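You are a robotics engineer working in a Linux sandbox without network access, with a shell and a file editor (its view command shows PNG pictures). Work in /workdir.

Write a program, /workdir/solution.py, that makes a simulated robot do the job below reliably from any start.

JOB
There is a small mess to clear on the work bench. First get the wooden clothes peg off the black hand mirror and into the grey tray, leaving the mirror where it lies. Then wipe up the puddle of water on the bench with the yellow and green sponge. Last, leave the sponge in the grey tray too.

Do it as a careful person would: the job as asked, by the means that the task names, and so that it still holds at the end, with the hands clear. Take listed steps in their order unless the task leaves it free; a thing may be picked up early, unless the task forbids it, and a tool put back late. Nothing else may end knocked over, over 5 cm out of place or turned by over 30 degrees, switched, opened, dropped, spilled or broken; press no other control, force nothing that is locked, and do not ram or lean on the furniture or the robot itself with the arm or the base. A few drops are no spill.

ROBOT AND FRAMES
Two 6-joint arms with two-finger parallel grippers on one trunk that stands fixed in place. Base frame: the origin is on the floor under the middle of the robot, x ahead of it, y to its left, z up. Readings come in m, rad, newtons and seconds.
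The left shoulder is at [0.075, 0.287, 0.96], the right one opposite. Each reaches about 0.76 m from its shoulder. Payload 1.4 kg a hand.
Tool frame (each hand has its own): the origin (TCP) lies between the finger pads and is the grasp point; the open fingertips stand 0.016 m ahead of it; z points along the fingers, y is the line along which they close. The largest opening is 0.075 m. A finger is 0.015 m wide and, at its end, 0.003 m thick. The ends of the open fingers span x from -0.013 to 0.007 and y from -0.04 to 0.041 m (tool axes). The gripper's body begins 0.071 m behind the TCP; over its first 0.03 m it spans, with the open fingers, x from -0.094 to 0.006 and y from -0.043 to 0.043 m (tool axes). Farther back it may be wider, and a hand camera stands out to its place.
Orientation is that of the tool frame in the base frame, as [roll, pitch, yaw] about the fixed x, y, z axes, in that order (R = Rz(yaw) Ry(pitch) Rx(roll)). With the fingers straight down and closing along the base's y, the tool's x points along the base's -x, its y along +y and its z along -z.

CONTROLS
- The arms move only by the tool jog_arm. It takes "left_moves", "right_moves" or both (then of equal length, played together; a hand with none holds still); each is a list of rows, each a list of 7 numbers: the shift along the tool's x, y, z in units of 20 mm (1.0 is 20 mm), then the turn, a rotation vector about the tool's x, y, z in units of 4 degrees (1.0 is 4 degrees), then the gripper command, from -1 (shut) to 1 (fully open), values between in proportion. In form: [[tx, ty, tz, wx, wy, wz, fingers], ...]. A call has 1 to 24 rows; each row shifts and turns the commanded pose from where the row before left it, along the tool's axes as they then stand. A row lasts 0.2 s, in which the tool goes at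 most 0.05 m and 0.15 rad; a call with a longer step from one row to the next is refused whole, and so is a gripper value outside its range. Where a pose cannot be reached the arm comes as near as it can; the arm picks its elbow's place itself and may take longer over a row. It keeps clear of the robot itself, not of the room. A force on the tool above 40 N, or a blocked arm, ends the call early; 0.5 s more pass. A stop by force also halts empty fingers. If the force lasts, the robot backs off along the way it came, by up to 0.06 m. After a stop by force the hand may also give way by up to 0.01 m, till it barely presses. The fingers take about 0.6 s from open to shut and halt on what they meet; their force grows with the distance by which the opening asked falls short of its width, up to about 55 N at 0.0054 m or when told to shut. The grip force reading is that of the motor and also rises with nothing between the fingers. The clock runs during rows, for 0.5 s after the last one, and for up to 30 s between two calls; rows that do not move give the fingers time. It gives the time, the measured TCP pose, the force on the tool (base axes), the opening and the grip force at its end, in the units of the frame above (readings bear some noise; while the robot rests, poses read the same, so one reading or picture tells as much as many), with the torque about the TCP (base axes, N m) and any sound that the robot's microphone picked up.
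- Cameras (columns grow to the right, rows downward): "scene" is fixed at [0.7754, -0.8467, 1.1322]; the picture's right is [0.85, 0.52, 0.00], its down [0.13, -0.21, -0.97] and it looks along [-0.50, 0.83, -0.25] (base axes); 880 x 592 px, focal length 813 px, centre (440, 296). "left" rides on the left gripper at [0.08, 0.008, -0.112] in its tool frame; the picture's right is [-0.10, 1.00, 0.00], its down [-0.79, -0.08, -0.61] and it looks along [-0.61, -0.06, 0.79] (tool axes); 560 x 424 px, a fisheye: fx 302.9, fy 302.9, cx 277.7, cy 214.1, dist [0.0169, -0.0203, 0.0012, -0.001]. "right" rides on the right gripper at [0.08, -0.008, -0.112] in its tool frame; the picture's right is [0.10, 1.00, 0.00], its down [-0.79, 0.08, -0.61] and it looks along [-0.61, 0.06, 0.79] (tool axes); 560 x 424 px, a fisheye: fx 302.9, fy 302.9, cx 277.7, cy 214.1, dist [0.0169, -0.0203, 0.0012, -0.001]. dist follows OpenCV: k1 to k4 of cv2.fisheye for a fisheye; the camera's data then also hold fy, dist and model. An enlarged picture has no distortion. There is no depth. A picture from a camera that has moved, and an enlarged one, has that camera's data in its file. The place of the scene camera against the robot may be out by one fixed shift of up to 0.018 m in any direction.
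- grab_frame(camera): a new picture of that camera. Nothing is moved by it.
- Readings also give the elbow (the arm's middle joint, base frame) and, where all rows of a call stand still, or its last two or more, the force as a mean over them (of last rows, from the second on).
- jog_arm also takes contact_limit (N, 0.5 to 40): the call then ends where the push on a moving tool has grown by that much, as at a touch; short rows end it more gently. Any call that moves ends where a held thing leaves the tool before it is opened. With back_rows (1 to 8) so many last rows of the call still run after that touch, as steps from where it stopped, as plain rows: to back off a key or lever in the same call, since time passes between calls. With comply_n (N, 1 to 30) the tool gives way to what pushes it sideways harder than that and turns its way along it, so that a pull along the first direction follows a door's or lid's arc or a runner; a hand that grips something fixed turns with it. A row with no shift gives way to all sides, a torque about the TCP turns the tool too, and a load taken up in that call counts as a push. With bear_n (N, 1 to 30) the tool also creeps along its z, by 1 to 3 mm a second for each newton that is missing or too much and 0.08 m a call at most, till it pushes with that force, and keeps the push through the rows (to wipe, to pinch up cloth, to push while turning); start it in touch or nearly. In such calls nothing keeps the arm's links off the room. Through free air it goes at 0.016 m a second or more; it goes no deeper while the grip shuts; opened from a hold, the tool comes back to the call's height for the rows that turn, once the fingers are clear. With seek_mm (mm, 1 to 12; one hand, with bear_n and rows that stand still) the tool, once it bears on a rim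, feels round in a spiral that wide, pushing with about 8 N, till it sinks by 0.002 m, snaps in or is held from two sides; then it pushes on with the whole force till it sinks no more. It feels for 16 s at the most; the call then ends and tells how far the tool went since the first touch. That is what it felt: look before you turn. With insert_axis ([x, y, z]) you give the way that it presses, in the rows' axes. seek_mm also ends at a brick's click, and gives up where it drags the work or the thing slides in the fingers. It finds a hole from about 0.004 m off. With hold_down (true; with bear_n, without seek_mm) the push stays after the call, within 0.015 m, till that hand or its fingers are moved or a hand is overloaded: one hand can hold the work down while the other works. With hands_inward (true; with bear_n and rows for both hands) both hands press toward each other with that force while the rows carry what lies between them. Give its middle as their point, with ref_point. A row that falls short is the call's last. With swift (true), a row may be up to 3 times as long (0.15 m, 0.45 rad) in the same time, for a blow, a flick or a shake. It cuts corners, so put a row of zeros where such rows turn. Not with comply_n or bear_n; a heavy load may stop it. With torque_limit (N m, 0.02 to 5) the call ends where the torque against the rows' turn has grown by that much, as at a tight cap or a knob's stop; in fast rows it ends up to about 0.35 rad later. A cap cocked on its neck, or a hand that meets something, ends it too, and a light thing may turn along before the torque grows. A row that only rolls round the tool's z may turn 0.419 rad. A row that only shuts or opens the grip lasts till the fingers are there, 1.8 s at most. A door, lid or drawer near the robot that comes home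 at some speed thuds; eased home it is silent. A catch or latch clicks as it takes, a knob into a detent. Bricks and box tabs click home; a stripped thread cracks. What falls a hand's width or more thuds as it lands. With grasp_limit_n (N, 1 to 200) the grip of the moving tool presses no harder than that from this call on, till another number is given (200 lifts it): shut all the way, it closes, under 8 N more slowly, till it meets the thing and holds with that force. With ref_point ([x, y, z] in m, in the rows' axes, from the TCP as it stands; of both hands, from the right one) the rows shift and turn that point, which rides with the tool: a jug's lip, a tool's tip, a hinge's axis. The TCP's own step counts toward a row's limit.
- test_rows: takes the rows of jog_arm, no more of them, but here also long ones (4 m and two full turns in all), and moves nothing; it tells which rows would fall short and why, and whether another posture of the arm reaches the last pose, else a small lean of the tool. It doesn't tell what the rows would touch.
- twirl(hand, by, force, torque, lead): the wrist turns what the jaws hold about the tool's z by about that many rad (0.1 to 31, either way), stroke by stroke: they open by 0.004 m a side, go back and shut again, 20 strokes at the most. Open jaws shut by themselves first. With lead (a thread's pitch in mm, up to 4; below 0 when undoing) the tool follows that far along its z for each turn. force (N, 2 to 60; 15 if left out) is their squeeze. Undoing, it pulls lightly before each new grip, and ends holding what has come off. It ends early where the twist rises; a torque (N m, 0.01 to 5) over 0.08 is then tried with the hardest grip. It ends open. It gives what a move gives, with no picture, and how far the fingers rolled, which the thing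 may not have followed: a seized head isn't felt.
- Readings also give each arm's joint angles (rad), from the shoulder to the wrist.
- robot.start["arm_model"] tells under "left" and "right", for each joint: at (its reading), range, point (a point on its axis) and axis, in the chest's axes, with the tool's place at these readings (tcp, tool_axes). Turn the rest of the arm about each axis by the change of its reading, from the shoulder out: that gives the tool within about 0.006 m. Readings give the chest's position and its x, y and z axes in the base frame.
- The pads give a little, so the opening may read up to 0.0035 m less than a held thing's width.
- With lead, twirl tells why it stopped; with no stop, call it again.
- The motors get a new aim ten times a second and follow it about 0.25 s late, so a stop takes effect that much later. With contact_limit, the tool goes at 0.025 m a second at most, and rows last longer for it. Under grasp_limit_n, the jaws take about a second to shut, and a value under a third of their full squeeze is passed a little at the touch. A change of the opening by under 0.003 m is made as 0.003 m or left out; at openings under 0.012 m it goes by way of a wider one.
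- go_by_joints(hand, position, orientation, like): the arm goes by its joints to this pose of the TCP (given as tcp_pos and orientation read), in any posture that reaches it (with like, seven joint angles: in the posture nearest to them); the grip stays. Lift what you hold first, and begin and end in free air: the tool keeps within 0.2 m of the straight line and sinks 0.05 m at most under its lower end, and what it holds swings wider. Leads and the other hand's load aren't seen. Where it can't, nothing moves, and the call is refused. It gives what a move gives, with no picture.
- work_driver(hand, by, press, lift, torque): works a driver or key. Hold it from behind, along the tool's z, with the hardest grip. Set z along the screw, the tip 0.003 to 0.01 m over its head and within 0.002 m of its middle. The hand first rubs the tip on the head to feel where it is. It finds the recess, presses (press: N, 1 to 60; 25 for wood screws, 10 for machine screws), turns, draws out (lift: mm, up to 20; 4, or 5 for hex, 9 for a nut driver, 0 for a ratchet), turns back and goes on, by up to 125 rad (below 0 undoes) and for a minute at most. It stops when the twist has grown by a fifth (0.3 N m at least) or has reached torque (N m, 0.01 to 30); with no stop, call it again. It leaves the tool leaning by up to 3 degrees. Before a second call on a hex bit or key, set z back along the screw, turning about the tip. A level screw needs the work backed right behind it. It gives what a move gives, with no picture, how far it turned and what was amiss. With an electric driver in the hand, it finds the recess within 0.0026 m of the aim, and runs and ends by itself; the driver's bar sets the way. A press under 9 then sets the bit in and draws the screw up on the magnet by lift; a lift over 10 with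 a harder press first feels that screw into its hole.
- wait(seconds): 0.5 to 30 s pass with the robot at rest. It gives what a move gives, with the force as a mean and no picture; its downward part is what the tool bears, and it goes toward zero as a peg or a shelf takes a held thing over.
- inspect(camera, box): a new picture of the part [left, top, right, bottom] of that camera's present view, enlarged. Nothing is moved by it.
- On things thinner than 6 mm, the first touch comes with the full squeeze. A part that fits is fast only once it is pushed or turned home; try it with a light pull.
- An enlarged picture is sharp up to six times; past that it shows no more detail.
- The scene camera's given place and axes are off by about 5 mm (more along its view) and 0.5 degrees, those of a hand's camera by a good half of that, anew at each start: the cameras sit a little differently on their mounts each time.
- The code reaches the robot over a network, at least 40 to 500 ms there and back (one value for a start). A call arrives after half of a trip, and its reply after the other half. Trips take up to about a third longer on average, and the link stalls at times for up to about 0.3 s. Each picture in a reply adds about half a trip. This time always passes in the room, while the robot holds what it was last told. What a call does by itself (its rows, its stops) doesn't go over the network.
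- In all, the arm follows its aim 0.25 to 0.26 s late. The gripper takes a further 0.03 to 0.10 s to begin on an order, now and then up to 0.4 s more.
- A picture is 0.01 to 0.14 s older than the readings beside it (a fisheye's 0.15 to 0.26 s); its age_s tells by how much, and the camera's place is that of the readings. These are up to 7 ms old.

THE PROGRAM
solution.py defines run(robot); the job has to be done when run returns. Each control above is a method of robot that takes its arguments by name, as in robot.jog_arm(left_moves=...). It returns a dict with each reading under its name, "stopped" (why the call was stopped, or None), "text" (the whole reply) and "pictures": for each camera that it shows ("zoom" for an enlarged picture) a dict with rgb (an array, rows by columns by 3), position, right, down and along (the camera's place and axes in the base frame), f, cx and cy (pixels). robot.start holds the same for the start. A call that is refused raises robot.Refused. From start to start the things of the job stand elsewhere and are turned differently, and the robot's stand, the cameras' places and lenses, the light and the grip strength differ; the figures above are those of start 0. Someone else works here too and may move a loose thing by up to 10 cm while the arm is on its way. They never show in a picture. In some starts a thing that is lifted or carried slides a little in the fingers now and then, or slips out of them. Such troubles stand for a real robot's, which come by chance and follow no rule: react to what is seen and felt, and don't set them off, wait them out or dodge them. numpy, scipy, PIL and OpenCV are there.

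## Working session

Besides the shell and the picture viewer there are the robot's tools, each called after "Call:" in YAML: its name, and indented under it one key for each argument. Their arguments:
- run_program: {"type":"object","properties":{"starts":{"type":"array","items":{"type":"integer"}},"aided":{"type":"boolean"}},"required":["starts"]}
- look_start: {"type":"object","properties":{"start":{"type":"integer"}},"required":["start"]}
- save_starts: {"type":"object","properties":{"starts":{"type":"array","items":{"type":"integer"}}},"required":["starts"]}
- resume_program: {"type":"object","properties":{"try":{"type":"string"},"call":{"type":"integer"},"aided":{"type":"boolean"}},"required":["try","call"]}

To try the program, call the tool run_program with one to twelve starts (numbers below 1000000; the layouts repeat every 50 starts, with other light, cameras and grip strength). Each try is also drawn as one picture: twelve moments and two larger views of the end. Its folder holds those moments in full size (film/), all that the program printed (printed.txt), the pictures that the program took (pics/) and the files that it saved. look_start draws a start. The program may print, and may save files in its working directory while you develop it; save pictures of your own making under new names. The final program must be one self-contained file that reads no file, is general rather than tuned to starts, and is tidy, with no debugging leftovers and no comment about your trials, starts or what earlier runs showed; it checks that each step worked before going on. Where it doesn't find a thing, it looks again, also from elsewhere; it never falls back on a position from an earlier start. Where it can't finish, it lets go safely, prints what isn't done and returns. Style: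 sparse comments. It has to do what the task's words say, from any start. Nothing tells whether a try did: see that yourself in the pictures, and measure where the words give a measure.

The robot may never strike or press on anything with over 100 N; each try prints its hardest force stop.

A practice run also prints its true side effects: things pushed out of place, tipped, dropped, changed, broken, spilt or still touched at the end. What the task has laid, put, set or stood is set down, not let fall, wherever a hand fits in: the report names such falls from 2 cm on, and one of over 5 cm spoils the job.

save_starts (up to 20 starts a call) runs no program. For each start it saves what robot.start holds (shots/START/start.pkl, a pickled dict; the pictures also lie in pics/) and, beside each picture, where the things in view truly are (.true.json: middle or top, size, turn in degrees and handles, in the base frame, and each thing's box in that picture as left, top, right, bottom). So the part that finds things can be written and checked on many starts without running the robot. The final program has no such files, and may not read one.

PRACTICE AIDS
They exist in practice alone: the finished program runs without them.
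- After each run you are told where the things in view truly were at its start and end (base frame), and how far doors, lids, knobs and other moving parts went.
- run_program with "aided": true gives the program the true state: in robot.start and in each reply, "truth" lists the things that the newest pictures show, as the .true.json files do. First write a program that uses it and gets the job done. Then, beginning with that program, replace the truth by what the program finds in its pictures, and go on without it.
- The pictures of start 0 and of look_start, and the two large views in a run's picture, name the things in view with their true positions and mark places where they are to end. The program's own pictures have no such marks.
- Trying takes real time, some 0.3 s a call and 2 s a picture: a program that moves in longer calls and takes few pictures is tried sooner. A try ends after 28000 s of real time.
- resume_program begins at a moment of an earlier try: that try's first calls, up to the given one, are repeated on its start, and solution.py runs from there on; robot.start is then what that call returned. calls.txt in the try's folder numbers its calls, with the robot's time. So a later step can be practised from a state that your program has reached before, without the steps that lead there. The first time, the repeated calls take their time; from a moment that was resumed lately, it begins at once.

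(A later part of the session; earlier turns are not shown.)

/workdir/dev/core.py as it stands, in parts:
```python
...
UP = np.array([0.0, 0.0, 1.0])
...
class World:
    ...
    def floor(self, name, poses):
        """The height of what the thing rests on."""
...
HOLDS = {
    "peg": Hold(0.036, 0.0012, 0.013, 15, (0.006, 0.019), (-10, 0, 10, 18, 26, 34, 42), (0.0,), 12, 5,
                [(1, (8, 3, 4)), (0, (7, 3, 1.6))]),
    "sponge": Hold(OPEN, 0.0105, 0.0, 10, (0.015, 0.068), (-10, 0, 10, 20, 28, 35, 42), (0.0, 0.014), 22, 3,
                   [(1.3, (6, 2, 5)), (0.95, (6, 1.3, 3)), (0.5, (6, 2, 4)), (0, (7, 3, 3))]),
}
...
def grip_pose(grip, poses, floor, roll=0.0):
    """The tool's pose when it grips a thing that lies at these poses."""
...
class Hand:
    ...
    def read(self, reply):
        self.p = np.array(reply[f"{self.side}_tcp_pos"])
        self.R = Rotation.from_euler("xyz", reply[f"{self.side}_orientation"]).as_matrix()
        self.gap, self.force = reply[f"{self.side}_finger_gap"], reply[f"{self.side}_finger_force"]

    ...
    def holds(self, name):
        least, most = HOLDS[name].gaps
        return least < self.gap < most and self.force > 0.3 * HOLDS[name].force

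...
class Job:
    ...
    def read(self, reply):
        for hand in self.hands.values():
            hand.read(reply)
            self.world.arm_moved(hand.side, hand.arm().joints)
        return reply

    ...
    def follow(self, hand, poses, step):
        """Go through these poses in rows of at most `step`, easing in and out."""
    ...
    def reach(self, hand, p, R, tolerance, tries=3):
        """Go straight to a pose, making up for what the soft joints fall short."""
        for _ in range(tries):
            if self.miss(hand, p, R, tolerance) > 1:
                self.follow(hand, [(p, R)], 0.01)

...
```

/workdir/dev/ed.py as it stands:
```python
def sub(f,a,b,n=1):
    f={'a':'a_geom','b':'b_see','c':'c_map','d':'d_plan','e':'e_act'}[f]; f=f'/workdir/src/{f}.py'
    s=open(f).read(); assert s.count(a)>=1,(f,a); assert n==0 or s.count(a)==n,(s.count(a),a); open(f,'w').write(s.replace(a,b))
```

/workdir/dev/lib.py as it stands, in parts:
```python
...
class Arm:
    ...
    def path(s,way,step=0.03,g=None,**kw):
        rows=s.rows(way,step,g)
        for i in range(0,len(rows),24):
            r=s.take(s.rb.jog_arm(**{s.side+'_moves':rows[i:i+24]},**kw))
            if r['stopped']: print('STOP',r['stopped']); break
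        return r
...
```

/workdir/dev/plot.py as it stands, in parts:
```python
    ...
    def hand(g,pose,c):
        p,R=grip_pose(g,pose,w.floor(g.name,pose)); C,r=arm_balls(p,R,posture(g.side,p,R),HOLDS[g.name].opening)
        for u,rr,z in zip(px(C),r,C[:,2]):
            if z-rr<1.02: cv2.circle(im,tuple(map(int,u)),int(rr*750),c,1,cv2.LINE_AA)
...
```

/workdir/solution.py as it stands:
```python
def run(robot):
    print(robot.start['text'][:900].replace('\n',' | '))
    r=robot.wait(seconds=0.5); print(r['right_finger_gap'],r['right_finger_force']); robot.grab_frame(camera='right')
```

```bash
cd /workdir; cat src/e_act.py
```

```text
# ---------------------------------------------------------------- acting

# Poses to look from (x, y, z, yaw in degrees); the last of each hand is where it waits.
VIEWPOINTS = {"left": [(0.33, 0.10, 1.07, 0), (0.31, 0.38, 1.07, -15)],
              "right": [(0.33, -0.12, 1.07, 10), (0.31, -0.36, 1.07, 35)]}


def viewpoint(side, index, attempt=0):
    """Each further attempt looks from a little elsewhere."""
    x, y, z, yaw = VIEWPOINTS[side][index]
    shift = (0, 1, -1)[attempt % 3]
    return vec(x + 0.015 * abs(shift), y + 0.05 * shift, z), attitude(rad(yaw - 8 * shift), rad(28))


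class Hand:
    def __init__(self, side):
        self.side = side
        self.command, self.grip, self.lag = 1.0, None, np.zeros(6)
        self.mount_error, self.white = np.zeros(3), None
        self.open_views, self.trail = [], []

    def read(self, reply):
        self.p = np.array(reply[f"{self.side}_tcp_pos"])
        self.R = Rotation.from_euler("xyz", reply[f"{self.side}_orientation"]).as_matrix()
        self.gap, self.force = reply[f"{self.side}_finger_gap"], reply[f"{self.side}_finger_force"]

    def arm(self):
        return posture(self.side, self.p, self.R)

    def holds(self, name):
        least, most = HOLDS[name].gaps
        return least < self.gap < most and self.force > 0.3 * HOLDS[name].force

    def calibrate(self, view):
        if len(self.open_views) < 5 and self.gap > OPEN - 0.001:
            view.mount = view.mount - self.mount_error
            self.open_views.append(view)
            error = mount_error(self.open_views)
            if error is not None and norm(error) < 0.012:
                self.mount_error = error
            view.mount = view.mount + self.mount_error


class Job:
    def __init__(self, robot):
        self.robot, self.world = robot, World()
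        self.faults = Trouble, ValueError, robot.Refused
        self.hands = {side: Hand(side) for side in SIGN}
        self.relays = dict.fromkeys(LOOSE, 0)
        self.deeper = dict.fromkeys(LOOSE, 0.0)
        self.spill, self.tours = None, 0
        self.read(robot.start)
        for side, hand in self.hands.items():
            hand.calibrate(View(robot.start["pictures"][side], hand))

    def read(self, reply):
        for hand in self.hands.values():
            hand.read(reply)
            self.world.arm_moved(hand.side, hand.arm().joints)
        return reply

    def other(self, hand):
        return self.hands[OTHER[hand.side]]

    def pose(self, hand):
        return self.world.true(hand.side, hand.p, hand.R)

    def balls(self, hand):
        p, R = self.pose(hand)
        return arm_balls(p, R, posture(hand.side, p, R), hand.gap)

    def held(self):
        return [hand.grip.name for hand in self.hands.values() if hand.grip]

    # -- moving

    def jog(self, hand, rows, **options):
        rows = [[*map(float, row), hand.command] for row in rows]
        for i in range(0, len(rows), 24):
            reply = self.read(self.robot.jog_arm(**{f"{hand.side}_moves": rows[i:i + 24]}, **options))
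            self.follow_load(hand)
            if reply["stopped"]:
                hand.lag = np.zeros(6)
                raise Trouble(f"the {hand.side} arm stopped: {reply['stopped']}")

    def follow_load(self, hand):
        if hand.grip:
            name, (p, R) = hand.grip.name, self.pose(hand)
            ahead = np.cross(R[:, 1], UP)
            self.world.set(name, np.r_[(p + hand.grip.back * ahead)[:2], np.arctan2(ahead[1], ahead[0])])
            if not hand.holds(name):
                hand.grip = None
                self.world.lost.add(name)
                raise Trouble(f"the {name} slipped out of the fingers")

    def settle(self, hand):
        for _ in range(4):
            before = hand.p
            self.read(self.robot.wait(seconds=0.5))
            if norm(hand.p - before) < 0.0008:
                break
        self.follow_load(hand)

    def follow(self, hand, poses, step):
        """Go through these poses in rows of at most `step`, easing in and out."""
        ps, Rs = zip((hand.p, hand.R), *(self.world.reading(hand.side, *pose) for pose in poses))
        ps, Rs = np.array(ps), Rotation.from_matrix(np.array(Rs))
        turns = (Rs[:-1].inv() * Rs[1:]).magnitude()
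        run = np.r_[0, np.cumsum(np.maximum(norm(np.diff(ps, axis=0)) / step, turns / 0.1) + 1e-6)]
        t = np.linspace(0, 1, int(np.ceil(1.2 * run[-1])) + 2)
        at = np.clip(run[-1] * (t - 0.2 * np.sin(2 * np.pi * t) / (2 * np.pi)), 0, run[-1])
        arm = posture(hand.side, vec(*(np.interp(at, run, c) for c in ps.T)), Slerp(run, Rs)(at).as_matrix())
        lags = [hand.lag]
        for change, play in zip(np.diff(arm.joints, axis=0), joint_play(arm)[1:]):
            lags.append(np.clip(lags[-1] + 12 * change, -play, play))
        aims = arm.joints + lags
        ps, Rs = tool_pose(hand.side, aims)
        back = np.swapaxes(Rs[:-1], 1, 2)
        hand.lag = lags[-1]
        self.jog(hand, np.c_[dot(back, np.diff(ps, axis=0)[:, None]) / 0.02, turn_of(back @ Rs[1:]) / rad(4)])
        self.settle(hand)
        hand.lag = (hand.lag + np.clip(aims[-1] - hand.arm().joints, -play, play)) / 2

    def miss(self, hand, p, R, tolerance):
        """Above 1 if the hand is off by more than the tolerance: one, or along, across and up."""
        now = self.pose(hand)
        across = np.cross(R[:, 0], UP) / norm(R[:2, 0])
        off = (p - now[0]) @ vec(np.cross(across, UP), across, UP) / tolerance
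        return max(np.abs(off).max(), 0.1 * norm(turn_of(R @ now[1].T)) / np.max(tolerance))

    def reach(self, hand, p, R, tolerance, tries=3):
        """Go straight to a pose, making up for what the soft joints fall short."""
        for _ in range(tries):
            if self.miss(hand, p, R, tolerance) > 1:
                self.follow(hand, [(p, R)], 0.01)

    def travel(self, hand, p, R):
        """Go round what is in the way; an empty hand that is hemmed in first backs out as it came."""
        while self.miss(hand, p, R, 0.02) > 1:
            way = find_way(self.world, hand.side, self.pose(hand), (p, R), hand.gap, hand.grip,
                           self.balls(self.other(hand)))
            if way:
                hand.trail = [*way[::-1], self.pose(hand)]
                self.follow(hand, way, 0.02 if hand.grip else 0.03)
                break
            if hand.grip or not hand.trail:
                raise Trouble("no clear way for the arm")
            way, hand.trail = hand.trail, []
            self.follow(hand, way, 0.02)
        self.reach(hand, p, R, 0.008, 2)

    def rise(self, hand, height):
        p, R = self.pose(hand)
        self.reach(hand, raised(hand.side, p, height), R, 0.006, 2)

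    def withdraw(self, hand, name):
        """Open and leave the thing's sides without brushing them."""
        self.open(hand, HOLDS[name].opening)
        p, R = self.pose(hand)
        height = self.world.floor(name, self.world[name]) + SLABS[name][0].height + 0.024 - p[2]
        if height > 0:
            self.reach(hand, p + height * way_out(hand.side, p, R), R, 0.006, 2)
        self.rise(hand, 0.035)

    def park(self, hand):
        self.travel(hand, *self.world.true(hand.side, *viewpoint(hand.side, -1)))
        self.open(hand, OPEN)

    def open(self, hand, gap):
        command = 2 * gap / OPEN - 1
        hand.grip = None
        if abs(command - hand.command) > 0.05:
            hand.command = command
            self.jog(hand, np.zeros((2, 6)))

    # -- looking

    def view_of(self, picture, hand):
        world, view = self.world, View(picture, hand)
        view.camera = view.camera_for(world[hand.side])
        view.hide_gripper(hand.gap)
        centres, radii = self.balls(self.other(hand))
        view.hide_balls(centres, radii + 0.012)
        if world.bottle_spot is not None:
            view.hide_balls(*world.bottle_balls())
        for holder in self.hands.values():
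            if holder.grip:
                name, (p, R) = holder.grip.name, self.pose(holder)
                floor = p[2] + (load_points(holder.grip) @ R[2]).mean()
                for part in world.corners(name, world[name], floor):
                    view.cover(view.hidden, part, int(0.012 * view.f / norm(p - view.camera[0])))
        if hand.white is None:
            hand.white = view.bench_colour()
        view.develop(hand.white)
        return view

    def look(self, hand):
        self.world.loosen(hand.side, 0.0005, 0.002)
        picture = self.robot.grab_frame(camera=hand.side)["pictures"][hand.side]
        hand.calibrate(View(picture, hand))
        view = self.view_of(picture, hand)
        view.seen = self.world.observe(view, self.held())
        return view

    def tour(self, enough=lambda seen: False):
        """Look from the viewpoints until what was seen is enough; gives each view with the tray's pose in it."""
        views, seen = [], set()
        attempt, self.tours = self.tours, self.tours + 1
        for side, index in product(SIGN, (0, 1)):
            hand = self.hands[side]
            self.travel(hand, *self.world.true(side, *viewpoint(side, index, attempt)))
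            view = self.look(hand)
            views.append((view, self.world["tray"]))
            seen |= view.seen
            if index and enough(seen):
                break
        return views

    def survey(self):
        """Find everything, before the hands come down anywhere."""
        world = self.world
        for hand in self.hands.values():
            self.follow(hand, [(vec(*hand.p[:2], 1.07), attitude(0.0, rad(20)))], 0.03)
        for least_clearness in (0.25, 0.25, 0.2, 0.0):
            views = self.tour()
            of_tray = [(view, tray) for view, tray in views if "tray" in view.seen]
            if world.known < set(MODELS) or not of_tray:
                continue
            world.pin("mirror")
            world.bottle_spot, clearness = find_bottle(of_tray)
            for view, _ in views:
                view.hide_balls(*world.bottle_balls())
            maps = np.array([tint_map(world, view, (), 1.5) for view, _ in views])
            world.water, world.clutter = find_puddle(world, maps), find_clutter(maps)
            if clearness > least_clearness and len(world.water):
                self.spill, world.sponge_spot = world.water, sponge_spot(world)
                return
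        missing = [name for name in MODELS if name not in world.known] or ["puddle"]
        raise Trouble(f"the {' and the '.join(missing)} couldn't be found")

    def check_water(self, hand):
        """Look closely where the puddle was; what can't be seen keeps its old state."""
        world, view = self.world, self.look(hand)
        area = CELLS[cKDTree(self.spill).query(CELLS, distance_upper_bound=0.03)[0] < 0.03]
        pixels = view.pixels(at_height(area, BENCH))
        middle, half = (pixels.min(0) + pixels.max(0)) / 2, max(np.ptp(pixels, axis=0).max() / 2, 36)
        box = np.r_[middle - half, middle + half].clip(0, np.tile(view.hidden.shape[::-1], 2))
        if (box[2:] - box[:2]).min() < 20:
            return 0.0
        zoom = self.robot.inspect(camera=hand.side, box=[int(v) for v in box])["pictures"]["zoom"]
        zoom = self.view_of(zoom, hand)
        maps = tint_map(world, zoom, self.held(), 0.002 * zoom.f / norm(zoom.camera[0] - vec(*area.mean(0), BENCH)))
        drop = 0.25e-4 * 2.0 ** np.clip(world.wipes - 1, 0, 3)
        world.water, share = water_left(maps, area, self.spill, world.water, drop)
        return share

    # -- steps of the job

    def aim(self, hand, name, target, tolerance):
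        """Bring the hand to a pose that goes by the thing's place, checking it in the picture."""
        for _ in range(4):
            before = self.world[name]
            self.reach(hand, *target(), tolerance)
            if name not in self.look(hand).seen or norm((self.world[name] - before)[:2]) > 0.02:
                raise Trouble(f"the {name} isn't where it was")
            if self.miss(hand, *target(), tolerance) < 1.2:
                return
        if self.miss(hand, *target(), tolerance) > 2:
            raise Trouble(f"the hand doesn't get to the {name}")

    def come_to(self, hand, name, p, R):
        """Travel to a pose above the thing and look; tells whether it still lies as it did."""
        before = self.world[name]
        self.park(self.other(hand))
        self.travel(hand, p, R)
        if name not in self.look(hand).seen:
            raise Trouble(f"the {name} isn't where it was")
        change = self.world[name] - before
        return norm(change[:2]) < 0.025 and abs(change[2]) < 0.25

    def drag(self, hand, step):
        """Slide the sponge along the bench with both fingertips on its top."""
        def target(height, end=0):
            p, R = drag_poses(step.grip, self.world["sponge"], step.spot)[end]
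            straight = min(height, 0.01)
            return raised(hand.side, p + straight * UP, height - straight), R

        if self.come_to(hand, "sponge", *target(0.035)):
            self.open(hand, DRAG_GAP)
            self.aim(hand, "sponge", partial(target, 0.01), 0.004)
            self.follow(hand, [target(-0.012), target(-0.012, 1), target(0.008, 1), target(0.035, 1)], 0.006)
            self.world.set("sponge", step.spot)
            self.relays["sponge"] += 0.5
            if "sponge" not in self.look(hand).seen:
                raise Trouble("the sponge doesn't show where it was slid to")

    def pick(self, hand, step):
        world, grip, name = self.world, step.grip, step.grip.name
        hold = HOLDS[name]
        _, pose, roll = pick_options(world, grip)
        p, R = grip_pose(grip, pose, world.floor(name, pose), roll)
        if not self.come_to(hand, name, raised(hand.side, entry(grip, p, R), 0.03), R):
            return
        cost, now, roll = pick_options(world, grip)
        if cost >= IMPOSSIBLE or abs(wrap(now[2] - pose[2])) > 0.5:
            return

        def target(share):
            pose = world[name]
            pose[2] = now[2] + wrap(pose[2] - now[2], np.pi)
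            floor = world.floor(name, pose)
            spare = 0.0016 if floor > BENCH + TRAY_FLOOR else 0.0
            p, R = grip_pose(grip, pose, floor + spare - self.deeper[name], roll)
            return entry(grip, p, R, share), R

        self.open(hand, hold.opening)
        try:
            for share, tolerance in hold.descent:
                self.aim(hand, name, partial(target, share), np.array(tolerance) / 1000)
            hand.command = -1.0
            self.jog(hand, np.zeros((1, 6)), grasp_limit_n=hold.force)
            self.settle(hand)
            if not hand.holds(name):
                self.deeper[name] += 0.002 if hand.gap < hold.gaps[0] else -0.002
                raise Trouble(f"the fingers didn't close on the {name}")
        except self.faults:
            self.withdraw(hand, name)
            raise
        hand.grip, self.deeper[name], world.failed = grip, 0.0, []
        p, R = self.pose(hand)
        lift = BENCH + CARRY - world.floor(name, world[name])
        self.reach(hand, raised(hand.side, p, lift), attitude(now[2], grip.pitch), 0.006, 2)
        self.look(self.other(hand))

    def carry(self, hand, pose):
        """Bring the load above a pose; gives the tool's pose that sets it down there."""
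        world, name = self.world, hand.grip.name
        before, floor = deepcopy(world), world.floor(name, pose)
        p, R = grip_pose(hand.grip, pose, floor)
        self.travel(hand, raised(hand.side, p, CARRY), R)
        if "tray" not in self.look(hand).seen and floor > BENCH:
            self.look(self.other(hand))
        for other in set(SLABS) - {name}:
            if norm((world[other] - before[other])[:2]) > 0.03:
                raise Trouble(f"the {other} isn't where it was")
        self.reach(hand, raised(hand.side, p, 0.025), R, 0.003)
        return p, R

    def wipe(self, hand):
        world = self.world
        cost, path = best_wipe(world, hand.grip, wipe_options(world))
        if cost >= IMPOSSIBLE:
            raise Trouble("the water is out of reach")
        p, R = self.carry(hand, path[0])
        self.reach(hand, p, R, 0.002, 2)
        points = grip_pose(hand.grip, path, BENCH)[0]
        press = (self.pose(hand)[0][2] - p[2] - 0.012) * UP
        clear = raised(hand.side, points[-1], CARRY)
        self.follow(hand, [(point, R) for point in (*(points + press), points[-1] + 0.01 * UP, clear)], 0.01)
        world.water, world.wipes = world.water[:0], world.wipes + 1

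    def lower(self, hand, pose):
        """Set the load down from just above a pose, and let go."""
        name = hand.grip.name
        p, R = grip_pose(hand.grip, pose, self.world.floor(name, pose))
        self.follow(hand, [(p + 0.008 * UP, R), (p - 0.002 * UP, R)], 0.01)
        self.reach(hand, p - 0.002 * UP, R, 0.004, 1)
        self.withdraw(hand, name)

    def put(self, hand, pose):
        name = hand.grip.name
        self.carry(hand, pose)
        if name == "sponge" and not len(self.world.water) and self.world.in_tray("sponge"):
            self.check_water(self.other(hand))
            if len(self.world.water):
                return self.rise(hand, CARRY - 0.025)
        self.lower(hand, pose)
        if name not in self.look(hand).seen:
            raise Trouble(f"the {name} doesn't show where it was put")

    def take(self, name):
        step = plan(self.world, name, self.relays[name])
        if step is None:
            raise Trouble(f"no grip on the {name} is within reach")
        try:
            (self.drag if step.kind == "drag" else self.pick)(self.hands[step.grip.side], step)
        except self.faults:
            self.world.failed.append(step.grip)
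            raise

    def deliver(self, hand):
        name = hand.grip.name
        step = plan(self.world, name, self.relays[name], hand.grip)
        if step is None:
            self.set_aside(hand)
            raise Trouble(f"the {name} couldn't be used with that grip")
        if step.wipe:
            self.wipe(hand)
        else:
            self.relays[name] += step.kind == "bench"
            self.put(hand, step.spot)

    def set_aside(self, hand):
        """Put the load on the nearest free spot of the bench."""
        world, name = self.world, hand.grip.name
        poses, cost = bench_spots(world, name)
        cost = cost + marks_cost(world.water, name, poses) + 20 * norm(poses[:, :2] - world[name][:2])
        cost, spot = best_spot(world, hand.grip, (poses, cost), world[name])
        if cost >= IMPOSSIBLE:
            raise Trouble(f"there is no spot for the {name}")
        self.put(hand, spot)

    def undone(self):
        world = self.world
        steps = (("peg", "the peg isn't in the tray", not world.in_tray("peg")),
                 ("sponge", "the water isn't wiped up", self.spill is None or len(world.water) > 0),
                 ("sponge", "the sponge isn't in the tray", not world.in_tray("sponge")))
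        return [(name, text) for name, text, left in steps if left]

    def inspect_result(self):
        for hand in self.hands.values():
            self.park(hand)
        seen = set()
        for side, hand in self.hands.items():
            self.travel(hand, *self.world.true(side, *viewpoint(side, 0, self.tours - 1)))
            share = self.check_water(hand)
            seen |= self.look(hand).seen
            self.park(hand)
            seen |= self.look(hand).seen
            if share > 0.9 and seen >= set(LOOSE):
                return
        raise Trouble("the result can't be seen")

    def free(self, hand):
        """Take an empty hand up and away from whatever is near its fingers."""
        p, R = self.pose(hand)
        if hand.grip is None and p[2] < BENCH + 0.08:
            self.open(hand, OPEN if hand.gap > 0.04 or hand.command < -0.5 else hand.gap)
            self.reach(hand, p + (BENCH + 0.06 - p[2]).clip(0) * way_out(hand.side, p, R), R, 0.006, 2)
            self.rise(hand, 0.03)

    def recover(self):
        """Free the empty hands and look at the bench again."""
        for hand in self.hands.values():
            self.free(hand)
        if not self.held():
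            for hand in self.hands.values():
                self.park(hand)
            self.world.lost.update(LOOSE)
            self.tour(lambda seen: seen >= set(SLABS))

    def work(self):
        self.survey()
        troubles, lost = 0, False
        for _ in range(60):
            try:
                if lost:
                    self.recover()
                    lost = False
                holder = next((hand for hand in self.hands.values() if hand.grip), None)
                if holder:
                    self.deliver(holder)
                elif self.undone():
                    self.take(self.undone()[0][0])
                else:
                    self.inspect_result()
                    if not self.undone():
                        return
            except self.faults as trouble:
                print(f"{trouble}; looking again")
                troubles, lost = troubles + 1, True
                if troubles > 14:
                    raise
        raise Trouble("it took too many tries")

    def give_up(self):
        """Set down what is held and take the hands away."""
        for hand in self.hands.values():
            with suppress(*self.faults):
                if hand.grip:
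                    self.set_aside(hand)
            with suppress(*self.faults):
                if hand.grip:
                    self.lower(hand, self.world[hand.grip.name])
            with suppress(*self.faults):
                self.free(hand)
                self.park(hand)


def run(robot):
    job = Job(robot)
    try:
        job.work()
        print("Done: peg and sponge are in the tray, and the bench is dry.")
    except job.faults as trouble:
        job.give_up()
        left = ", ".join(text for _, text in job.undone()) or "the result isn't checked"
        print(f"Not finished ({trouble}): {left}.")
```

```bash
cd /workdir; sed -n 1,135p src/d_plan.py; cat dev/mk.sh; cat dev/ed.py; cat runs/025_start34/log.txt | head -80
```

```text
# ---------------------------------------------------------------- planning

# tip: fingertips above the thing's underside; depth: place of contact beyond the TCP;
# descent: stations on the way down, with their tolerance along, across and up in mm.
Hold = namedtuple("Hold", "opening tip depth force gaps pitches backs easy_pitch easy_roll descent")
HOLDS = {
    "peg": Hold(0.036, 0.0012, 0.013, 15, (0.006, 0.019), (-10, 0, 10, 18, 26, 34, 42), (0.0,), 12, 5,
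                [(1, (8, 3, 4)), (0, (7, 3, 1.6))]),
    "sponge": Hold(OPEN, 0.0105, 0.0, 10, (0.015, 0.068), (-10, 0, 10, 20, 28, 35, 42), (0.0, 0.014), 22, 3,
                   [(1.3, (6, 2, 5)), (0.95, (6, 1.3, 3)), (0.5, (6, 2, 4)), (0, (7, 3, 3))]),
}
Grip = namedtuple("Grip", "name side pitch back")
IMPOSSIBLE = 100
RELAY = 4
CARRY = 0.042
SQUEEZED = 0.045
DRAG_GAP = 0.036
HEADINGS = rad(np.arange(-180, 180, 15))


def grip_pose(grip, poses, floor, roll=0.0):
    """The tool's pose when it grips a thing that lies at these poses."""
    hold, width = HOLDS[grip.name], SLABS[grip.name][0].width
    height = (hold.tip + 0.016 * np.cos(grip.pitch) + 0.004 * np.abs(np.sin(grip.pitch))
              + 0.2 * width * np.abs(np.sin(roll)))
    back = grip.back + hold.depth * np.sin(grip.pitch)
    aside = 0.013 * np.sin(roll)[..., None] * flat(poses[..., 2] + np.pi / 2)
    p = at_height(poses, floor + height) - back * flat(poses[..., 2]) - aside
    return p, attitude(poses[..., 2], grip.pitch, roll)


def load_points(grip):
    """The underside of the held thing, in the tool frame."""
    p, R = grip_pose(grip, np.zeros(3), 0.0)
    slab = SLABS[grip.name][0]
    return (at_height(slab.outline(slab.width / 2)[0], 0.0) - p) @ R


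def outward(side, p):
    offset = (p - arm_base(side)) * (1, 1, 0)
    return offset / norm(offset)[..., None]


def raised(side, p, rise):
    """Higher up, and nearer the shoulder to stay within reach."""
    return p + rise * (UP - 0.4 * outward(side, p))


def way_out(side, p, R):
    """The step up per unit of height that keeps open fingers beside what lies between them."""
    along = np.cross(UP, R[..., 0])
    along = np.cross(along / norm(along)[..., None], UP)
    return UP - 0.7 * along * dot(along, outward(side, p))[..., None]


def entry(grip, p, R, share=1.0):
    """Where the open fingers stand just above the thing."""
    rise = SLABS[grip.name][0].height - HOLDS[grip.name].tip + 0.008
    return p + share * rise * way_out(grip.side, p, R)


def bottle_gap(world, centres, radii):
    off, z = norm(centres[..., :2] - world.bottle), centres[..., 2] - BENCH
    gaps = [np.hypot(np.maximum(off - r, 0), np.maximum(np.maximum(foot - z, z - top), 0))
            + 0.3 * np.minimum(off - r, 0) * (z < top) for r, foot, top in BOTTLE]
    return (np.minimum(*gaps) - radii).min(-1)


def low_gaps(world, centres, radii, skip):
    """How far each sphere stays from the flat things on the bench."""
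    gaps = np.full(centres.shape[:-1], 1.0)
    low = centres[..., 2] - radii < BENCH + 0.07
    points, nearest = centres[low], gaps[low]
    for name in set(SLABS) & world.known - set(skip):
        across = world.distance(name, points)
        if name == "tray":
            across = np.abs(across + TRAY_WALL / 2) - TRAY_WALL / 2
        top = world.floor(name, world[name]) + SLABS[name][0].height
        nearest = np.minimum(nearest, np.maximum(across, points[:, 2] - top))
    gaps[low] = nearest
    return gaps - radii


def beyond(amount):
    """A cost that marks a limit as broken and keeps growing past it."""
    return np.where(amount > 0, IMPOSSIBLE * (1 + 50 * amount), 0)


def arm_strain(world, side, p, R):
    arm = posture(side, *world.reading(side, p, R))
    slack = np.minimum(arm.joints - LIMITS[:, 0], LIMITS[:, 1] - arm.joints).min(-1)
    return (3 * ramp(arm.stretch, 0.485, FULL_STRETCH) ** 2 + beyond(arm.stretch - FULL_STRETCH)
            + 2 * ramp(slack, 0.25, 0.04) ** 2 + beyond((0.04 - slack) / 10))


def room_strain(world, side, p, R, gap, skip):
    centres, radii = arm_balls(p, R, posture(side, p, R), gap)
    gaps = low_gaps(world, centres, radii, skip)
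    tips = gaps[..., :2].min(-1)
    rest = np.minimum(gaps, centres[..., 2] - radii - BENCH - TRAY_FLOOR)[..., 2:].min(-1)
    cost = (2 * ramp(tips, 0.012, 0) ** 2 + 15 * ramp(tips, -0.001, -0.01)
            + 3 * ramp(rest, 0.018, 0) ** 2 + beyond(-rest))
    if world.bottle_spot is not None:
        tall = bottle_gap(world, centres, radii)
        cost = cost + 8 * ramp(tall, 0.055, 0.012) ** 2 + beyond(0.012 - tall)
    return cost


def strain(world, grip, R, places, gap=None):
    """The cost of the worst of these tool positions."""
    cost = np.max([arm_strain(world, grip.side, p, R) for p in places], 0)
    ok, gap = cost < IMPOSSIBLE, gap or HOLDS[grip.name].opening
    if ok.any():
        cost[ok] += np.max([room_strain(world, grip.side, p[ok], R[ok], gap, [grip.name]) for p in places], 0)
    return cost


def rest_strain(world, grip, poses, gap=None):
    p, R = grip_pose(grip, poses, world.floor(grip.name, poses))
    return strain(world, grip, R, [p, raised(grip.side, p, CARRY + 0.01)], gap)


def grip_cost(grip):
    lean = np.degrees(grip.pitch) - HOLDS[grip.name].easy_pitch
    return (lean / (12 if lean > 0 else 25)) ** 2 + 60 * grip.back


def distrust(world, grip):
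    """The cost of trying again what has just failed, or something much like it."""
    return sum(4 * ramp(abs(grip.pitch - g.pitch), 0.5, 0) for g in world.failed if g[:2] == grip[:2])


def pick_options(world, grip):
    """The cheapest way to take the thing where it lies: cost, its pose by heading, roll."""
    turn, roll = grid([0, np.pi], rad([-12, -8, -4, 0, 4, 8, 12])).T
cd /workdir; cat src/*.py > dev/core.py; python3 -m pyflakes dev/core.py 2>/dev/null; python3 -c "import sys; sys.path.insert(0,'dev'); import core"
if [ "$1" = final ]; then cp dev/core.py solution.py; else printf 'import sys\nsys.path.insert(0,"/workdir/dev")\nfrom dbg import run\n' > solution.py; fi
def sub(f,a,b,n=1):
    f={'a':'a_geom','b':'b_see','c':'c_map','d':'d_plan','e':'e_act'}[f]; f=f'/workdir/src/{f}.py'
    s=open(f).read(); assert s.count(a)>=1,(f,a); assert n==0 or s.count(a)==n,(s.count(a),a); open(f,'w').write(s.replace(a,b))
    3    move l 1 [0.284 0.173 1.069] err [-0.2 -0.3 -0.8] 0.5 gap 0.0751 0.2N D 0.407 # 2
    7    move r 1 [ 0.276 -0.444  1.069] err [-0.1 -0.3 -0.9] 0.4 gap 0.0751 0.0N D 0.408 # 4
   10    move l 4 [0.329 0.101 1.07 ] err [-0.7  0.6  0.3] 0.4 gap 0.0751 0.1N D 0.431 # 6
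   10  look 1 l f t m s p fix [-0. -3. -7.] [-1.9  1.5  1.5] tcp [0.329 0.097 1.063] sp [ 0.647 -0.02   1.4  ] peg [ 0.497 -0.162  1.57 ]
   18    move l 12 [0.311 0.376 1.065] err [ 1.2 -0.8  2.4] 1.1 gap 0.0751 0.1N D 0.389 # 9
   18  look 2 l f t m s p fix [ 1. -9. -1.] [-4.1  0.2  2.8] tcp [0.31  0.371 1.069] sp [ 0.645 -0.013  1.427] peg [ 0.498 -0.158  1.579]
   24    move r 14 [ 0.329 -0.119  1.07 ] err [-1.1  1.3  0.2] 0.4 gap 0.0751 0.1N D 0.418 # 12
   24  look 3 r f t m s p fix [-6. -9. -3.] [-1.   1.8 -1.8] tcp [ 0.323 -0.127  1.067] sp [ 0.646 -0.006  1.429] peg [ 0.501 -0.156  1.592]
   29    move r 10 [ 0.302 -0.36   1.068] err [-2.4  8.5  0.7] 2.5 gap 0.0751 0.0N D 0.398 # 15
   32    move r 1 [ 0.304 -0.369  1.067] err [-0.5 -0.6 -0.5] 0.1 gap 0.0751 0.1N D 0.397 # 17
   32  look 4 r f t m s p fix [-8. -1. -2.] [ 2.3  1.8 -1.4] tcp [ 0.304 -0.371  1.067] sp [ 0.646 -0.003  1.431] peg [ 0.501 -0.155  1.604]
   32 bottle clearness 0.91
   32   plan sponge  11.4 right pitch 45 back 0.000 wipe False kind drag [0.601 0.057 1.954]
   32   plan sponge  5.9 left pitch 42 back 0.000 wipe True kind tray [0.494 0.242 1.335]
   32 survey water 1016 [0.485 0.042] [0.06  0.084] bottle [0.51 0.35] mount [array([-4.747, -0.683,  2.176]), array([-2.601, -0.109,  1.694])]
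   32 TAKE peg # 18
   32   plan peg  11.1 right pitch 10 back 0.000 wipe False kind bench [ 0.436 -0.044  1.309]
   32 PARK left # 18
   41    move r 14 [ 0.487 -0.171  0.878] err [-1.8 -6.7  0. ] 2.8 gap 0.0751 0.1N D 0.462 # 20
   41  look 5 r m s p fix [ -2. -11.  -2.] [-0.6  2.  -1.8] tcp [ 0.494 -0.174  0.878] sp [ 0.644 -0.002  1.429] peg [ 0.5   -0.155  1.558]
   46    move r 1 [ 0.5   -0.161  0.849] err [-0.3  0.9 -0.7] 0.2 gap 0.0360 0.0N D 0.458 # 24
   46  look 6 r f m s p fix [ -1. -12.  -2.] [-0.7  2.2 -1.8] tcp [ 0.501 -0.162  0.849] sp [ 0.644 -0.003  1.435] peg [ 0.5   -0.156  1.548]
   50    move r 1 [ 0.5   -0.157  0.831] err [-0.   0.7 -0.2] 0.1 gap 0.0360 0.0N D 0.454 # 27
   50  look 7 r f m s p fix [ -1. -12.  -2.] [-0.8  2.2 -1.8] tcp [ 0.5   -0.158  0.831] sp [ 0.643 -0.003  1.431] peg [ 0.5   -0.157  1.552]
   57 PRINT the peg slipped out of the fingers; looking again
   57 RECOVER # 31
   62    move r 1 [ 0.477 -0.165  0.89 ] err [-0.5 -0.4  0.2] 0.3 gap 0.0751 0.1N D 0.450 # 34
   62 PARK left # 34
   62 PARK right # 34
   68    move r 13 [ 0.303 -0.361  1.068] err [-5.4 10.8 -0.5] 2.7 gap 0.0751 0.0N D 0.398 # 37
   71    move r 1 [ 0.308 -0.371  1.067] err [-0.2  0.1 -1.3] 0.2 gap 0.0751 0.0N D 0.401 # 39
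   76    move l 10 [0.341 0.149 1.067] err [-1.6  3.2 -2.2] 1.9 gap 0.0751 0.1N D 0.416 # 41
   76 MOVED peg [-45.  -3. -14.]
   76  look 8 l f t m s p fix [-5.  1. -7.] [-2.5  1.6  3.3] tcp [0.341 0.15  1.064] sp [ 0.644 -0.004  1.439] peg [ 0.444 -0.164  1.321]
   82    move l 12 [0.322 0.425 1.066] err [ 2.9 -5.3  2.8] 1.5 gap 0.0751 0.1N D 0.416 # 44
   82  look 9 l f t m s p fix [-2. -3. -1.] [-4.2 -0.2  3.5] tcp [0.323 0.427 1.068] sp [ 0.645 -0.005  1.438] peg [ 0.443 -0.163  1.318]
   82 TAKE peg # 45
   82   plan peg  18.2 left pitch 42 back 0.000 wipe False kind tray [0.561 0.236 1.334]
   82 PARK right # 45
   86    move r 1 [ 0.305 -0.36   1.067] err [0.4 0.8 0.4] 0.2 gap 0.0751 0.0N D 0.398 # 47
   95    move l 35 [ 0.431 -0.131  0.866] err [-6.4  6.8  1.3] 5.8 gap 0.0751 0.0N D 0.495 # 50
   99    move l 1 [ 0.438 -0.138  0.865] err [-0.3 -0.2  0.2] 0.3 gap 0.0751 0.0N D 0.479 # 53
   99  look 10 l f m p fix [ -1.  10. -10.] [0.9 4.3 2.3] tcp [ 0.443 -0.135  0.86 ] sp [ 0.644 -0.005  1.438] peg [ 0.444 -0.166  1.307]
  105    move l 1 [ 0.447 -0.149  0.837] err [0.1 0.4 1.9] 0.2 gap 0.0360 0.0N D 0.482 # 57
  105  look 11 l m p fix [ -1.  10. -10.] [1.  4.2 2.3] tcp [ 0.447 -0.149  0.836] sp [ 0.644 -0.005  1.438] peg [ 0.444 -0.165  1.306]
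  108    move l 1 [ 0.443 -0.155  0.816] err [-1.2  1.1  0.1] 0.5 gap 0.0360 0.2N D 0.482 # 60
  108  look 12 l f m p fix [ -1.  10. -10.] [1.1 4.3 2.4] tcp [ 0.443 -0.155  0.816] sp [ 0.644 -0.005  1.439] peg [ 0.443 -0.165  1.305]
  112 TRUE hand mirror [0.5, -0.15, 0.806] -90.0 -> [0.504, -0.151, 0.806] -89.0 # 62
  117    move l 1 [ 0.433 -0.144  0.858] err [0.1 1.3 0.8] 0.7 gap 0.0126 13.7N D 0.504 # 65
  117  look 13 r f t m s fix [-7. -0. -4.] [ 2.4  2.4 -1.8] tcp [ 0.303 -0.359  1.066] sp [ 0.64  -0.004  1.436] peg [ 0.433 -0.144 -1.831]
  117   plan peg held 1.8 left pitch 42 back 0.000 wipe False kind tray [0.561 0.236 1.332]
  117 PUT left [0.561 0.236 1.332] # 66
  130    move l 24 [0.543 0.219 0.862] err [  1.1 -11.2   0.1] 5.9 gap 0.0126 13.9N D 0.474 # 69
  133    move l 1 [0.542 0.229 0.863] err [ 0.2 -0.8  0.9] 0.1 gap 0.0126 14.3N D 0.490 # 71
  133  look 14 l t fix [ 2. -2. -6.] [-1.6 -1.6  3.3] tcp [0.545 0.228 0.864] sp [ 0.64  -0.004  1.437] peg [0.542 0.229 1.331]
  136    move l 1 [0.55  0.228 0.846] err [ 0.6 -0.6  1.3] 0.3 gap 0.0126 13.7N D 0.488 # 74
  140    move l 2 [0.56  0.229 0.82 ] err [1.4 1.5 2.4] 0.7 gap 0.0129 14.7N D 0.494 # 76
  144    move l 1 [0.559 0.227 0.837] err [-0.5 -0.9 -3.2] 0.5 gap 0.0357 0.0N D 0.498 # 79
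  149    move l 1 [0.544 0.229 0.871] err [-1.9 -0.8 -1.3] 0.2 gap 0.0357 0.0N D 0.493 # 82
  149  look 15 l t p fix [ 2. -1. -7.] [-1.5 -1.6  3.3] tcp [0.545 0.23  0.87 ] sp [ 0.64  -0.004  1.438] peg [0.563 0.238 1.313]
  149 TAKE sponge # 83
  149   plan sponge  7.8 right pitch 45 back 0.000 wipe False kind drag [0.595 0.056 2.223]
  149 DRAG right # 83
  149 PARK left # 83
  159    move l 27 [0.308 0.376 1.066] err [-4.6 -3.7  3.1] 3.2 gap 0.0357 0.2N D 0.391 # 86
  168    move r 21 [ 0.637 -0.026  0.877] err [ 7.  -9.1 -4. ] 2.6 gap 0.0751 0.2N D 0.502 # 89
  171    move r 1 [ 0.628 -0.019  0.877] err [-1.7 -1.4 -3.3] 0.9 gap 0.0751 0.0N D 0.501 # 91
  171  look 16 r s fix [ -3. -10. -12.] [-0.3  2.3 -1.1] tcp [ 0.628 -0.019  0.875] sp [ 0.641 -0.001  1.431] peg [0.563 0.238 1.314]
  178    move r 1 [ 0.642 -0.01   0.857] err [ 1.2 -0.5  1.4] 0.4 gap 0.0360 0.0N D 0.507 # 95
  178  look 17 r s fix [ -2. -10. -11.] [-0.4  2.6 -1. ] tcp [ 0.642 -0.01   0.857] sp [ 0.641 -0.002  1.433] peg [0.563 0.238 1.314]
  188    move r 4 [0.591 0.032 0.877] err [ 2.1 -5.  -3.9] 1.2 gap 0.0360 0.1N D 0.495 # 99
  188  look 18 r t s p fix [ -3.  -9. -11.] [-0.9  3.  -1. ] tcp [0.589 0.035 0.875] sp [0.6   0.048 2.256] peg [0.563 0.242 1.325]
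  188 TAKE sponge # 100
  188   plan sponge  3.4 left pitch 35 back 0.014 wipe True kind tray [0.494 0.241 1.331]
  188 PARK right # 100
  198    move r 22 [ 0.302 -0.359  1.065] err [-5.2  9.6  6.2] 3.5 gap 0.0360 0.1N D 0.396 # 103
  201    move r 1 [ 0.307 -0.369  1.061] err [-0.8 -0.4  1.8] 0.6 gap 0.0360 0.0N D 0.396 # 105
  209    move l 28 [0.565 0.087 0.883] err [-3.4  9.6 -2.9] 3.1 gap 0.0748 0.2N D 0.477 # 108
  212    move l 1 [0.568 0.078 0.884] err [-0.6  0.2 -1.2] 0.6 gap 0.0748 0.1N D 0.473 # 110
  212  look 19 l m s fix [-4.  3. -7.] [-2.1  3.5  2.6] tcp [0.568 0.076 0.884] sp [0.598 0.041 2.244] peg [0.563 0.241 1.324]
```

```bash
cd /workdir; ls runs | tail -8; sed -n 26,36p runs/025_start34/calls.txt | cut -c1-260; cat dev/dbg.py | head -120
```

```text
024_start36
024_start37
024_start38
024_start39
025_start32
025_start34
025_start36
026_start34
26 48.7 s jog_arm
27 50.1 s wait
28 50.5 s grab_frame
29 53.5 s jog_arm
30 54.9 s wait
31 56.7 s jog_arm
32 58.4 s jog_arm
33 60.3 s jog_arm
34 61.7 s wait
35 65.7 s jog_arm
36 67.1 s wait
"""development wrapper: logs to log.txt, saves overlays"""
import sys,time,traceback,pickle,os; sys.path.insert(0,'/workdir/dev')
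import core; from core import *
np.set_printoptions(precision=3,suppress=True,linewidth=200)
def overlay(w,view,seen=None):
    im=view.rgb.copy(); im[view.hidden>0]=im[view.hidden>0]*.8+(0,0,35); im=im.clip(0,255).astype(np.uint8)
    for name in w.known:
        P,_=w.edge_points(view,name,w[name]); P=P[np.isfinite(P[:,2])]
        for u in view.pixels(P): cv2.circle(im,(int(u[0]),int(u[1])),1,(255,0,255) if seen is None or name in seen else (0,255,255),-1)
    if len(w.water):
        for u in view.pixels(at_height(w.water[::(9 if len(w.water)>200 else 1)],BENCH)): cv2.circle(im,(int(u[0]),int(u[1])),0,(0,0,255),-1)
    return im[::-1,::-1,::-1].copy()
def run(robot):
    LOG=open('log.txt','w',buffering=1); S=dict(n=0,clock=0,truth={},calls=0,pics=[]); L=lambda *a: print('%5.0f'%S['clock'],*a,file=LOG); os.makedirs('ov',exist_ok=True); summary=[]
    class Proxy:
        Refused=robot.Refused; start=robot.start
        def __getattr__(s,k):
            def f(**kw):
                if k=='jog_arm' and S.get('slip'):
                    key=[x for x in kw if x.endswith('_moves')][0]; rows=kw[key]; j=S['job']; h=j.hands[key[:-6]]
                    if h.grip and h.grip.name==S['slip'][0] and len(rows)>3:
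                        S['slip'][1]-=len(rows)
                        if S['slip'][1]<0:
                            i=max(1,len(rows)+S['slip'][1]); S['slip']=None; L('FAULT slip',h.grip.name,'row',i,'of',len(rows))
                            robot.jog_arm(**{key:rows[:i]+[[0]*6+[1 if h.grip.name=='sponge' else -.3]]*2 if i<22 else rows[:22]+[[0]*6+[1]]*2})
                            kw[key]=[r[:6]+[1] for r in rows[i:]] or [[0]*6+[1]]; robot.jog_arm(**kw); kw[key]=[[0]*6+[-1]]
                r=getattr(robot,k)(**kw); S['clock']=r.get('clock',S['clock']); S['calls']+=1
                if k in('grab_frame','inspect'): S['pics'].append(r['pictures'])
                S['reply']={a:b for a,b in r.items() if a not in('pictures','text')}
                for t in r.get('truth',[]) or []:
                    o=S['truth'].get(t['name']); n=t['name']
                    if o and n in('tray','hand mirror','labelled spray bottle'):
                        if norm(np.array(t['centre'])-o['centre'])>.0012 or abs(t['yaw']-o['yaw'])>1.1: L('TRUE',n,o['centre'],o['yaw'],'->',t['centre'],t['yaw'],'#',S['calls'])
                        else: continue
                    S['truth'][n]=t
                if r.get('stopped'): L('STOPPED',S['calls'],r['stopped'],r['text'][:300].replace('\n',' '))
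                return r
            return f
    def wrapm(name,post=None,pre=None):
        f=getattr(Job,name); f=getattr(f,'orig',f)
        def g(self,*a,**k):
            if pre: pre(self,*a,**k)
            r=f(self,*a,**k)
            if post: post(self,r,*a,**k)
            return r
        g.orig=f; setattr(Job,name,g)
    def plook(j,v,hand):
        S['n']+=1; im=overlay(j.world,v,v.seen); cv2.putText(im,f"{S['n']} {hand.side} t{S['clock']:.0f}",(5,20),0,.7,(0,255,255),2); cv2.imwrite(f"ov/{S['n']:03d}.jpg",im)
        w=j.world; L(' look',S['n'],hand.side[0],' '.join(n[0] for n in MODELS if n in v.seen),'fix',np.round(w[hand.side][:3]*1000),np.round(np.degrees(w[hand.side][3:]),1),'tcp',j.pose(hand)[0],'sp',w['sponge'],'peg',w['peg'])
    def snap(j):
        hands={}
        for sd,h in j.hands.items(): hands[sd]={k:deepcopy(v) for k,v in vars(h).items() if k!='open_views'}
        return dict(world=deepcopy(vars(j.world)),hands=hands,spill=j.spill,clock=S['clock'])
    def prelook(j,hand): S['before']=snap(j)
    def postlook(j,v,hand):
        plook(j,v,hand); pic=dict(S['pics'][-1][hand.side]); S['pics'].clear(); pic['rgb']=cv2.imencode('.png',np.asarray(pic['rgb'],np.uint8))[1]
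        os.makedirs('looks',exist_ok=True); pickle.dump(dict(side=hand.side,pic=pic,before=S['before'],after=snap(j),fits=v.seen,reply=S['reply']),open(f"looks/{S['n']:03d}.pkl",'wb'))
    wrapm('look',postlook,prelook)
    fo=getattr(World.observe,'orig',World.observe)
    def obs(w,view,held):
        old={n:w[n] for n in w.known}; r=fo(w,view,held)
        for n in r:
            if n in old and n!='front' and (norm((w[n]-old[n])[:2])>.022 or abs(w[n][2]-old[n][2])>.25) and S['n']>3: L('MOVED',n,np.round((w[n]-old[n])*(1000,1000,57.3)))
        return r
    obs.orig=fo; World.observe=obs
    def pfollow(j,r,hand,poses,step):
        p,R=j.pose(hand); L('   move',hand.side[0],len(poses),p,'err',np.round((p-poses[-1][0])*1000,1),'%.1f'%np.degrees(norm(turn_of(R@poses[-1][1].T))),'gap %.4f %.1fN'%(hand.gap,hand.force),'D %.3f'%posture(hand.side,hand.p,hand.R).stretch,'#',S['calls'])
    wrapm('follow',pfollow)
    for n in ('take','drag','put','wipe','recover','inspect_result','park'):
        wrapm(n,None,lambda j,*a,n=n:L(n.upper(),*[getattr(x,'side',x) for x in a[:2] if not isinstance(x,Plan)],'#',S['calls']))
    wrapm('survey',lambda j,r:L('survey water',len(j.world.water),j.world.water.mean(0),np.ptp(j.world.water,axis=0),'bottle',j.world.bottle,'mount',[h.mount_error*1000 for h in j.hands.values()]))
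    wrapm('check_water',lambda j,r,h:L('WATER',len(j.world.water),'share %.2f'%r))
    def patch(name,post):
        f=getattr(core,name); f=getattr(f,'orig',f)
        def g(*a,**k):
            r=f(*a,**k); post(r,*a,**k); return r
        g.orig=f; setattr(core,name,g)
    patch('plan',lambda P,w,name,relays,held=None:L('  plan',name,'held' if held else '',P and '%.1f %s pitch %.0f back %.3f wipe %s kind %s %s'%(P.cost,P.grip.side,np.degrees(P.grip.pitch),P.grip.back,P.wipe,P.kind,P.spot)))
    patch('find_bottle',lambda r,*a:L('bottle clearness %.2f'%r[1]))
    def pw(r,maps,area,*a):
        wet=np.nan_to_num(wetness(maps),nan=.3).reshape(CELL_ROWS,-1); a=np.nan_to_num(maps[1]).reshape(CELL_ROWS,-1)
        i0,j0=((area.min(0)-CELLS[0])/CELL).astype(int); i1,j1=((area.max(0)-CELLS[0])/CELL).astype(int)
        cv2.imwrite(f"ov/{S['n']:03d}w.jpg",cv2.resize(np.hstack([wet[i0:i1,j0:j1][::-1,::-1]*255,(128+a[i0:i1,j0:j1][::-1,::-1]*2500).clip(0,255)]).astype(np.uint8),None,fx=4,fy=4,interpolation=cv2.INTER_NEAREST))
    patch('water_left',pw)
    mode=open('/workdir/dev/fault').read().split() if os.path.exists('/workdir/dev/fault') else []
    rng=np.random.default_rng(int(abs(np.sum(robot.start['left_tcp_pos'])*1e4+np.sum(robot.start['pictures']['left']['rgb'][::50,::50]))))
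    ws=getattr(Job.survey,'orig2',Job.survey)
    def survey(j):
        S['job']=j; j.tours=int(rng.integers(1,3)) if 'elsewhere' in mode else 0; ws(j); w=j.world
        if 'slip' in mode: n=rng.choice(['peg','sponge']); S['slip']=[n,int(rng.integers(5,45 if n=='peg' else 70))]
        if 'move' in mode: S['move']=rng.choice([m for m in mode if m in SLABS])
    survey.orig2=ws; Job.survey=survey
    wt=getattr(Job.take,'orig2',Job.take)
    def take(j,name):
        w=j.world; m=S.get('move')
        if m and name==('sponge' if m=='sponge' else 'peg'):
            S['move']=None
            for _ in range(500):
                d=np.r_[rng.uniform(.04,.1)*flat(rng.uniform(0,7))[:2],rng.uniform(-.6,.6)*(1 if m in LOOSE else .3)]
                pts=to_world(w[m]+d,SLABS[m][0].outline(.01)[0])
                if min(w.distance(n,pts).min() for n in set(SLABS)-{m,'peg'})>.005 and pts[:,0].min()>w['front'][0]-(.03 if m=='tray' else 0) and pts[:,0].max()<.7: break
            for n in [m]+(['peg'] if m=='mirror' else []): w.state[SLOTS[n]]+=d
            L('FAULT move',m,np.round(d*(1000,1000,57)))
        return wt(j,name)
    take.orig2=wt; Job.take=take
    core.print=lambda *a:(L('PRINT',*a),print(*[str(x)[:110] for x in a]))
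    try: core.run(Proxy())
    except Exception: L(traceback.format_exc()); print(traceback.format_exc()[-500:])
    L('END calls',S['calls'],'looks',S['n'])
```

```bash
cd /workdir; python3 - <<'E'
import sys; sys.path.insert(0,'dev')
from ed import sub
sub('e','''    def follow_load(self, hand):
''','''    def holding(self, hand, name):
        """A slack grip is read again: the fingers either press anew or close on nothing."""
        for _ in range(4):
            if hand.holds(name):
                return True
            self.read(self.robot.wait(seconds=0.5))
        return hand.holds(name)

    def follow_load(self, hand):
''')
sub('e','''            if not hand.holds(name):
                hand.grip = None''','''            if not self.holding(hand, name):
                hand.grip = None''')
sub('e','''            if not hand.holds(name):
                self.deeper''','''            if not self.holding(hand, name):
                self.deeper''')
sub('d','''# descent: stations on the way down, with their tolerance along, across and up in mm.
Hold = namedtuple("Hold", "opening tip depth force gaps pitches backs easy_pitch easy_roll descent")''',
'''# descent: stations on the way down, with their tolerance along, across and up in mm; let_go: height of release.
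Hold = namedtuple("Hold", "opening tip depth force gaps pitches backs easy_pitch easy_roll descent let_go")''')
sub('d','''(0, (7, 3, 1.6))]),''','''(0, (7, 3, 1.6))], 0.002),''')
sub('d','''(0, (7, 3, 3))]),''','''(0, (7, 3, 3))], -0.002),''')
sub('e','''        p, R = grip_pose(hand.grip, pose, self.world.floor(name, pose))
        self.follow(hand, [(p + 0.008 * UP, R), (p - 0.002 * UP, R)], 0.01)
        self.reach(hand, p - 0.002 * UP, R, 0.004, 1)
''','''        p, R = grip_pose(hand.grip, pose, self.world.floor(name, pose) + HOLDS[name].let_go)
        self.follow(hand, [(p + 0.01 * UP, R), (p, R)], 0.01)
        self.reach(hand, p, R, 0.004, 1)
''')
E
bash dev/mk.sh; cat solution.py; ls dev/fault 2>&1; cat dev/sum.py; cat dev/ends.py
```

```text
import sys
sys.path.insert(0,"/workdir/dev")
from dbg import run
ls: cannot access 'dev/fault': No such file or directory
import sys,glob,re
for d in sorted(glob.glob(f'/workdir/runs/{sys.argv[1]}_start*'),key=lambda s:int(s.split('start')[1])):
    out=[];plan='';worst=0
    for l in open(d+'/log.txt'):
        t=l.split()
        if len(t)<2: continue
        if t[1]=='plan' and 'None' not in l:
            m=re.search(r'([\d.]+) (left|right) pitch (\S+) back (\S+) wipe (\w+) kind (\w+)',l); plan=f"{m[2][0]}{m[3]}{'b' if float(m[4]) else ''}"; fin=m[6]
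        elif t[1]=='TAKE': out.append('|'+t[2][0].upper())
        elif t[1]=='WIPE': out.append('wipe:'+plan)
        elif t[1]=='PUT': out.append(fin+':'+plan)
        elif t[1]=='DRAG': out.append('drag:'+plan)
        elif t[1]=='MOVED': out.append(f'[{t[0]}s moved '+' '.join(t[2:]).replace('.','')+']')
        elif t[1]=='FAULT': out.append(f'!!{t[0]}s '+' '.join(t[2:]).replace('.','')+'!!')
        elif t[1]=='WATER': out.append('w'+t[2])
        elif t[1]=='STOPPED': out.append('STOP#'+t[2])
        elif t[1]=='PRINT' and 'Done' not in l: out.append(f'<{t[0]}s '+' '.join(t[2:]).replace('; looking again','')[:50]+'>')
        elif t[1]=='Traceback': out.append('CRASH')
        elif t[1]=='END': out.append(f'| {t[0]}s {t[3]}c {t[5]}l')
    print(d.split('start')[1],' '.join(out))
import sys,glob,cv2,numpy as np
tiles=[]
for d in sorted(glob.glob(f'/workdir/runs/{sys.argv[1]}_start*'),key=lambda s:int(s.split('start')[1])):
    zs=sorted(glob.glob(d+'/pics/*zoom.png')); ls=sorted(glob.glob(d+'/pics/*left.png'))
    first=[f for f in ls if int(f.split('/')[-1][:3])>0][0]; after=[f for f in ls if f>zs[-1]][0]
    row=[cv2.resize(cv2.imread(f)[::-1,::-1][190:424,:480],(320,156),interpolation=cv2.INTER_AREA) for f in (first,after)]
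    row.append(cv2.resize(cv2.imread(zs[-1])[::-1,::-1],(156,156),interpolation=cv2.INTER_AREA))
    t=np.hstack(row).copy(); cv2.putText(t,d.split('start')[1],(3,16),0,.6,(0,255,255),2); tiles.append(t)
if len(tiles)%2: tiles.append(tiles[0]*0)
cv2.imwrite('/workdir/tmp/m0.png',np.vstack([np.hstack(tiles[i:i+2]) for i in range(0,len(tiles),2)]))
```

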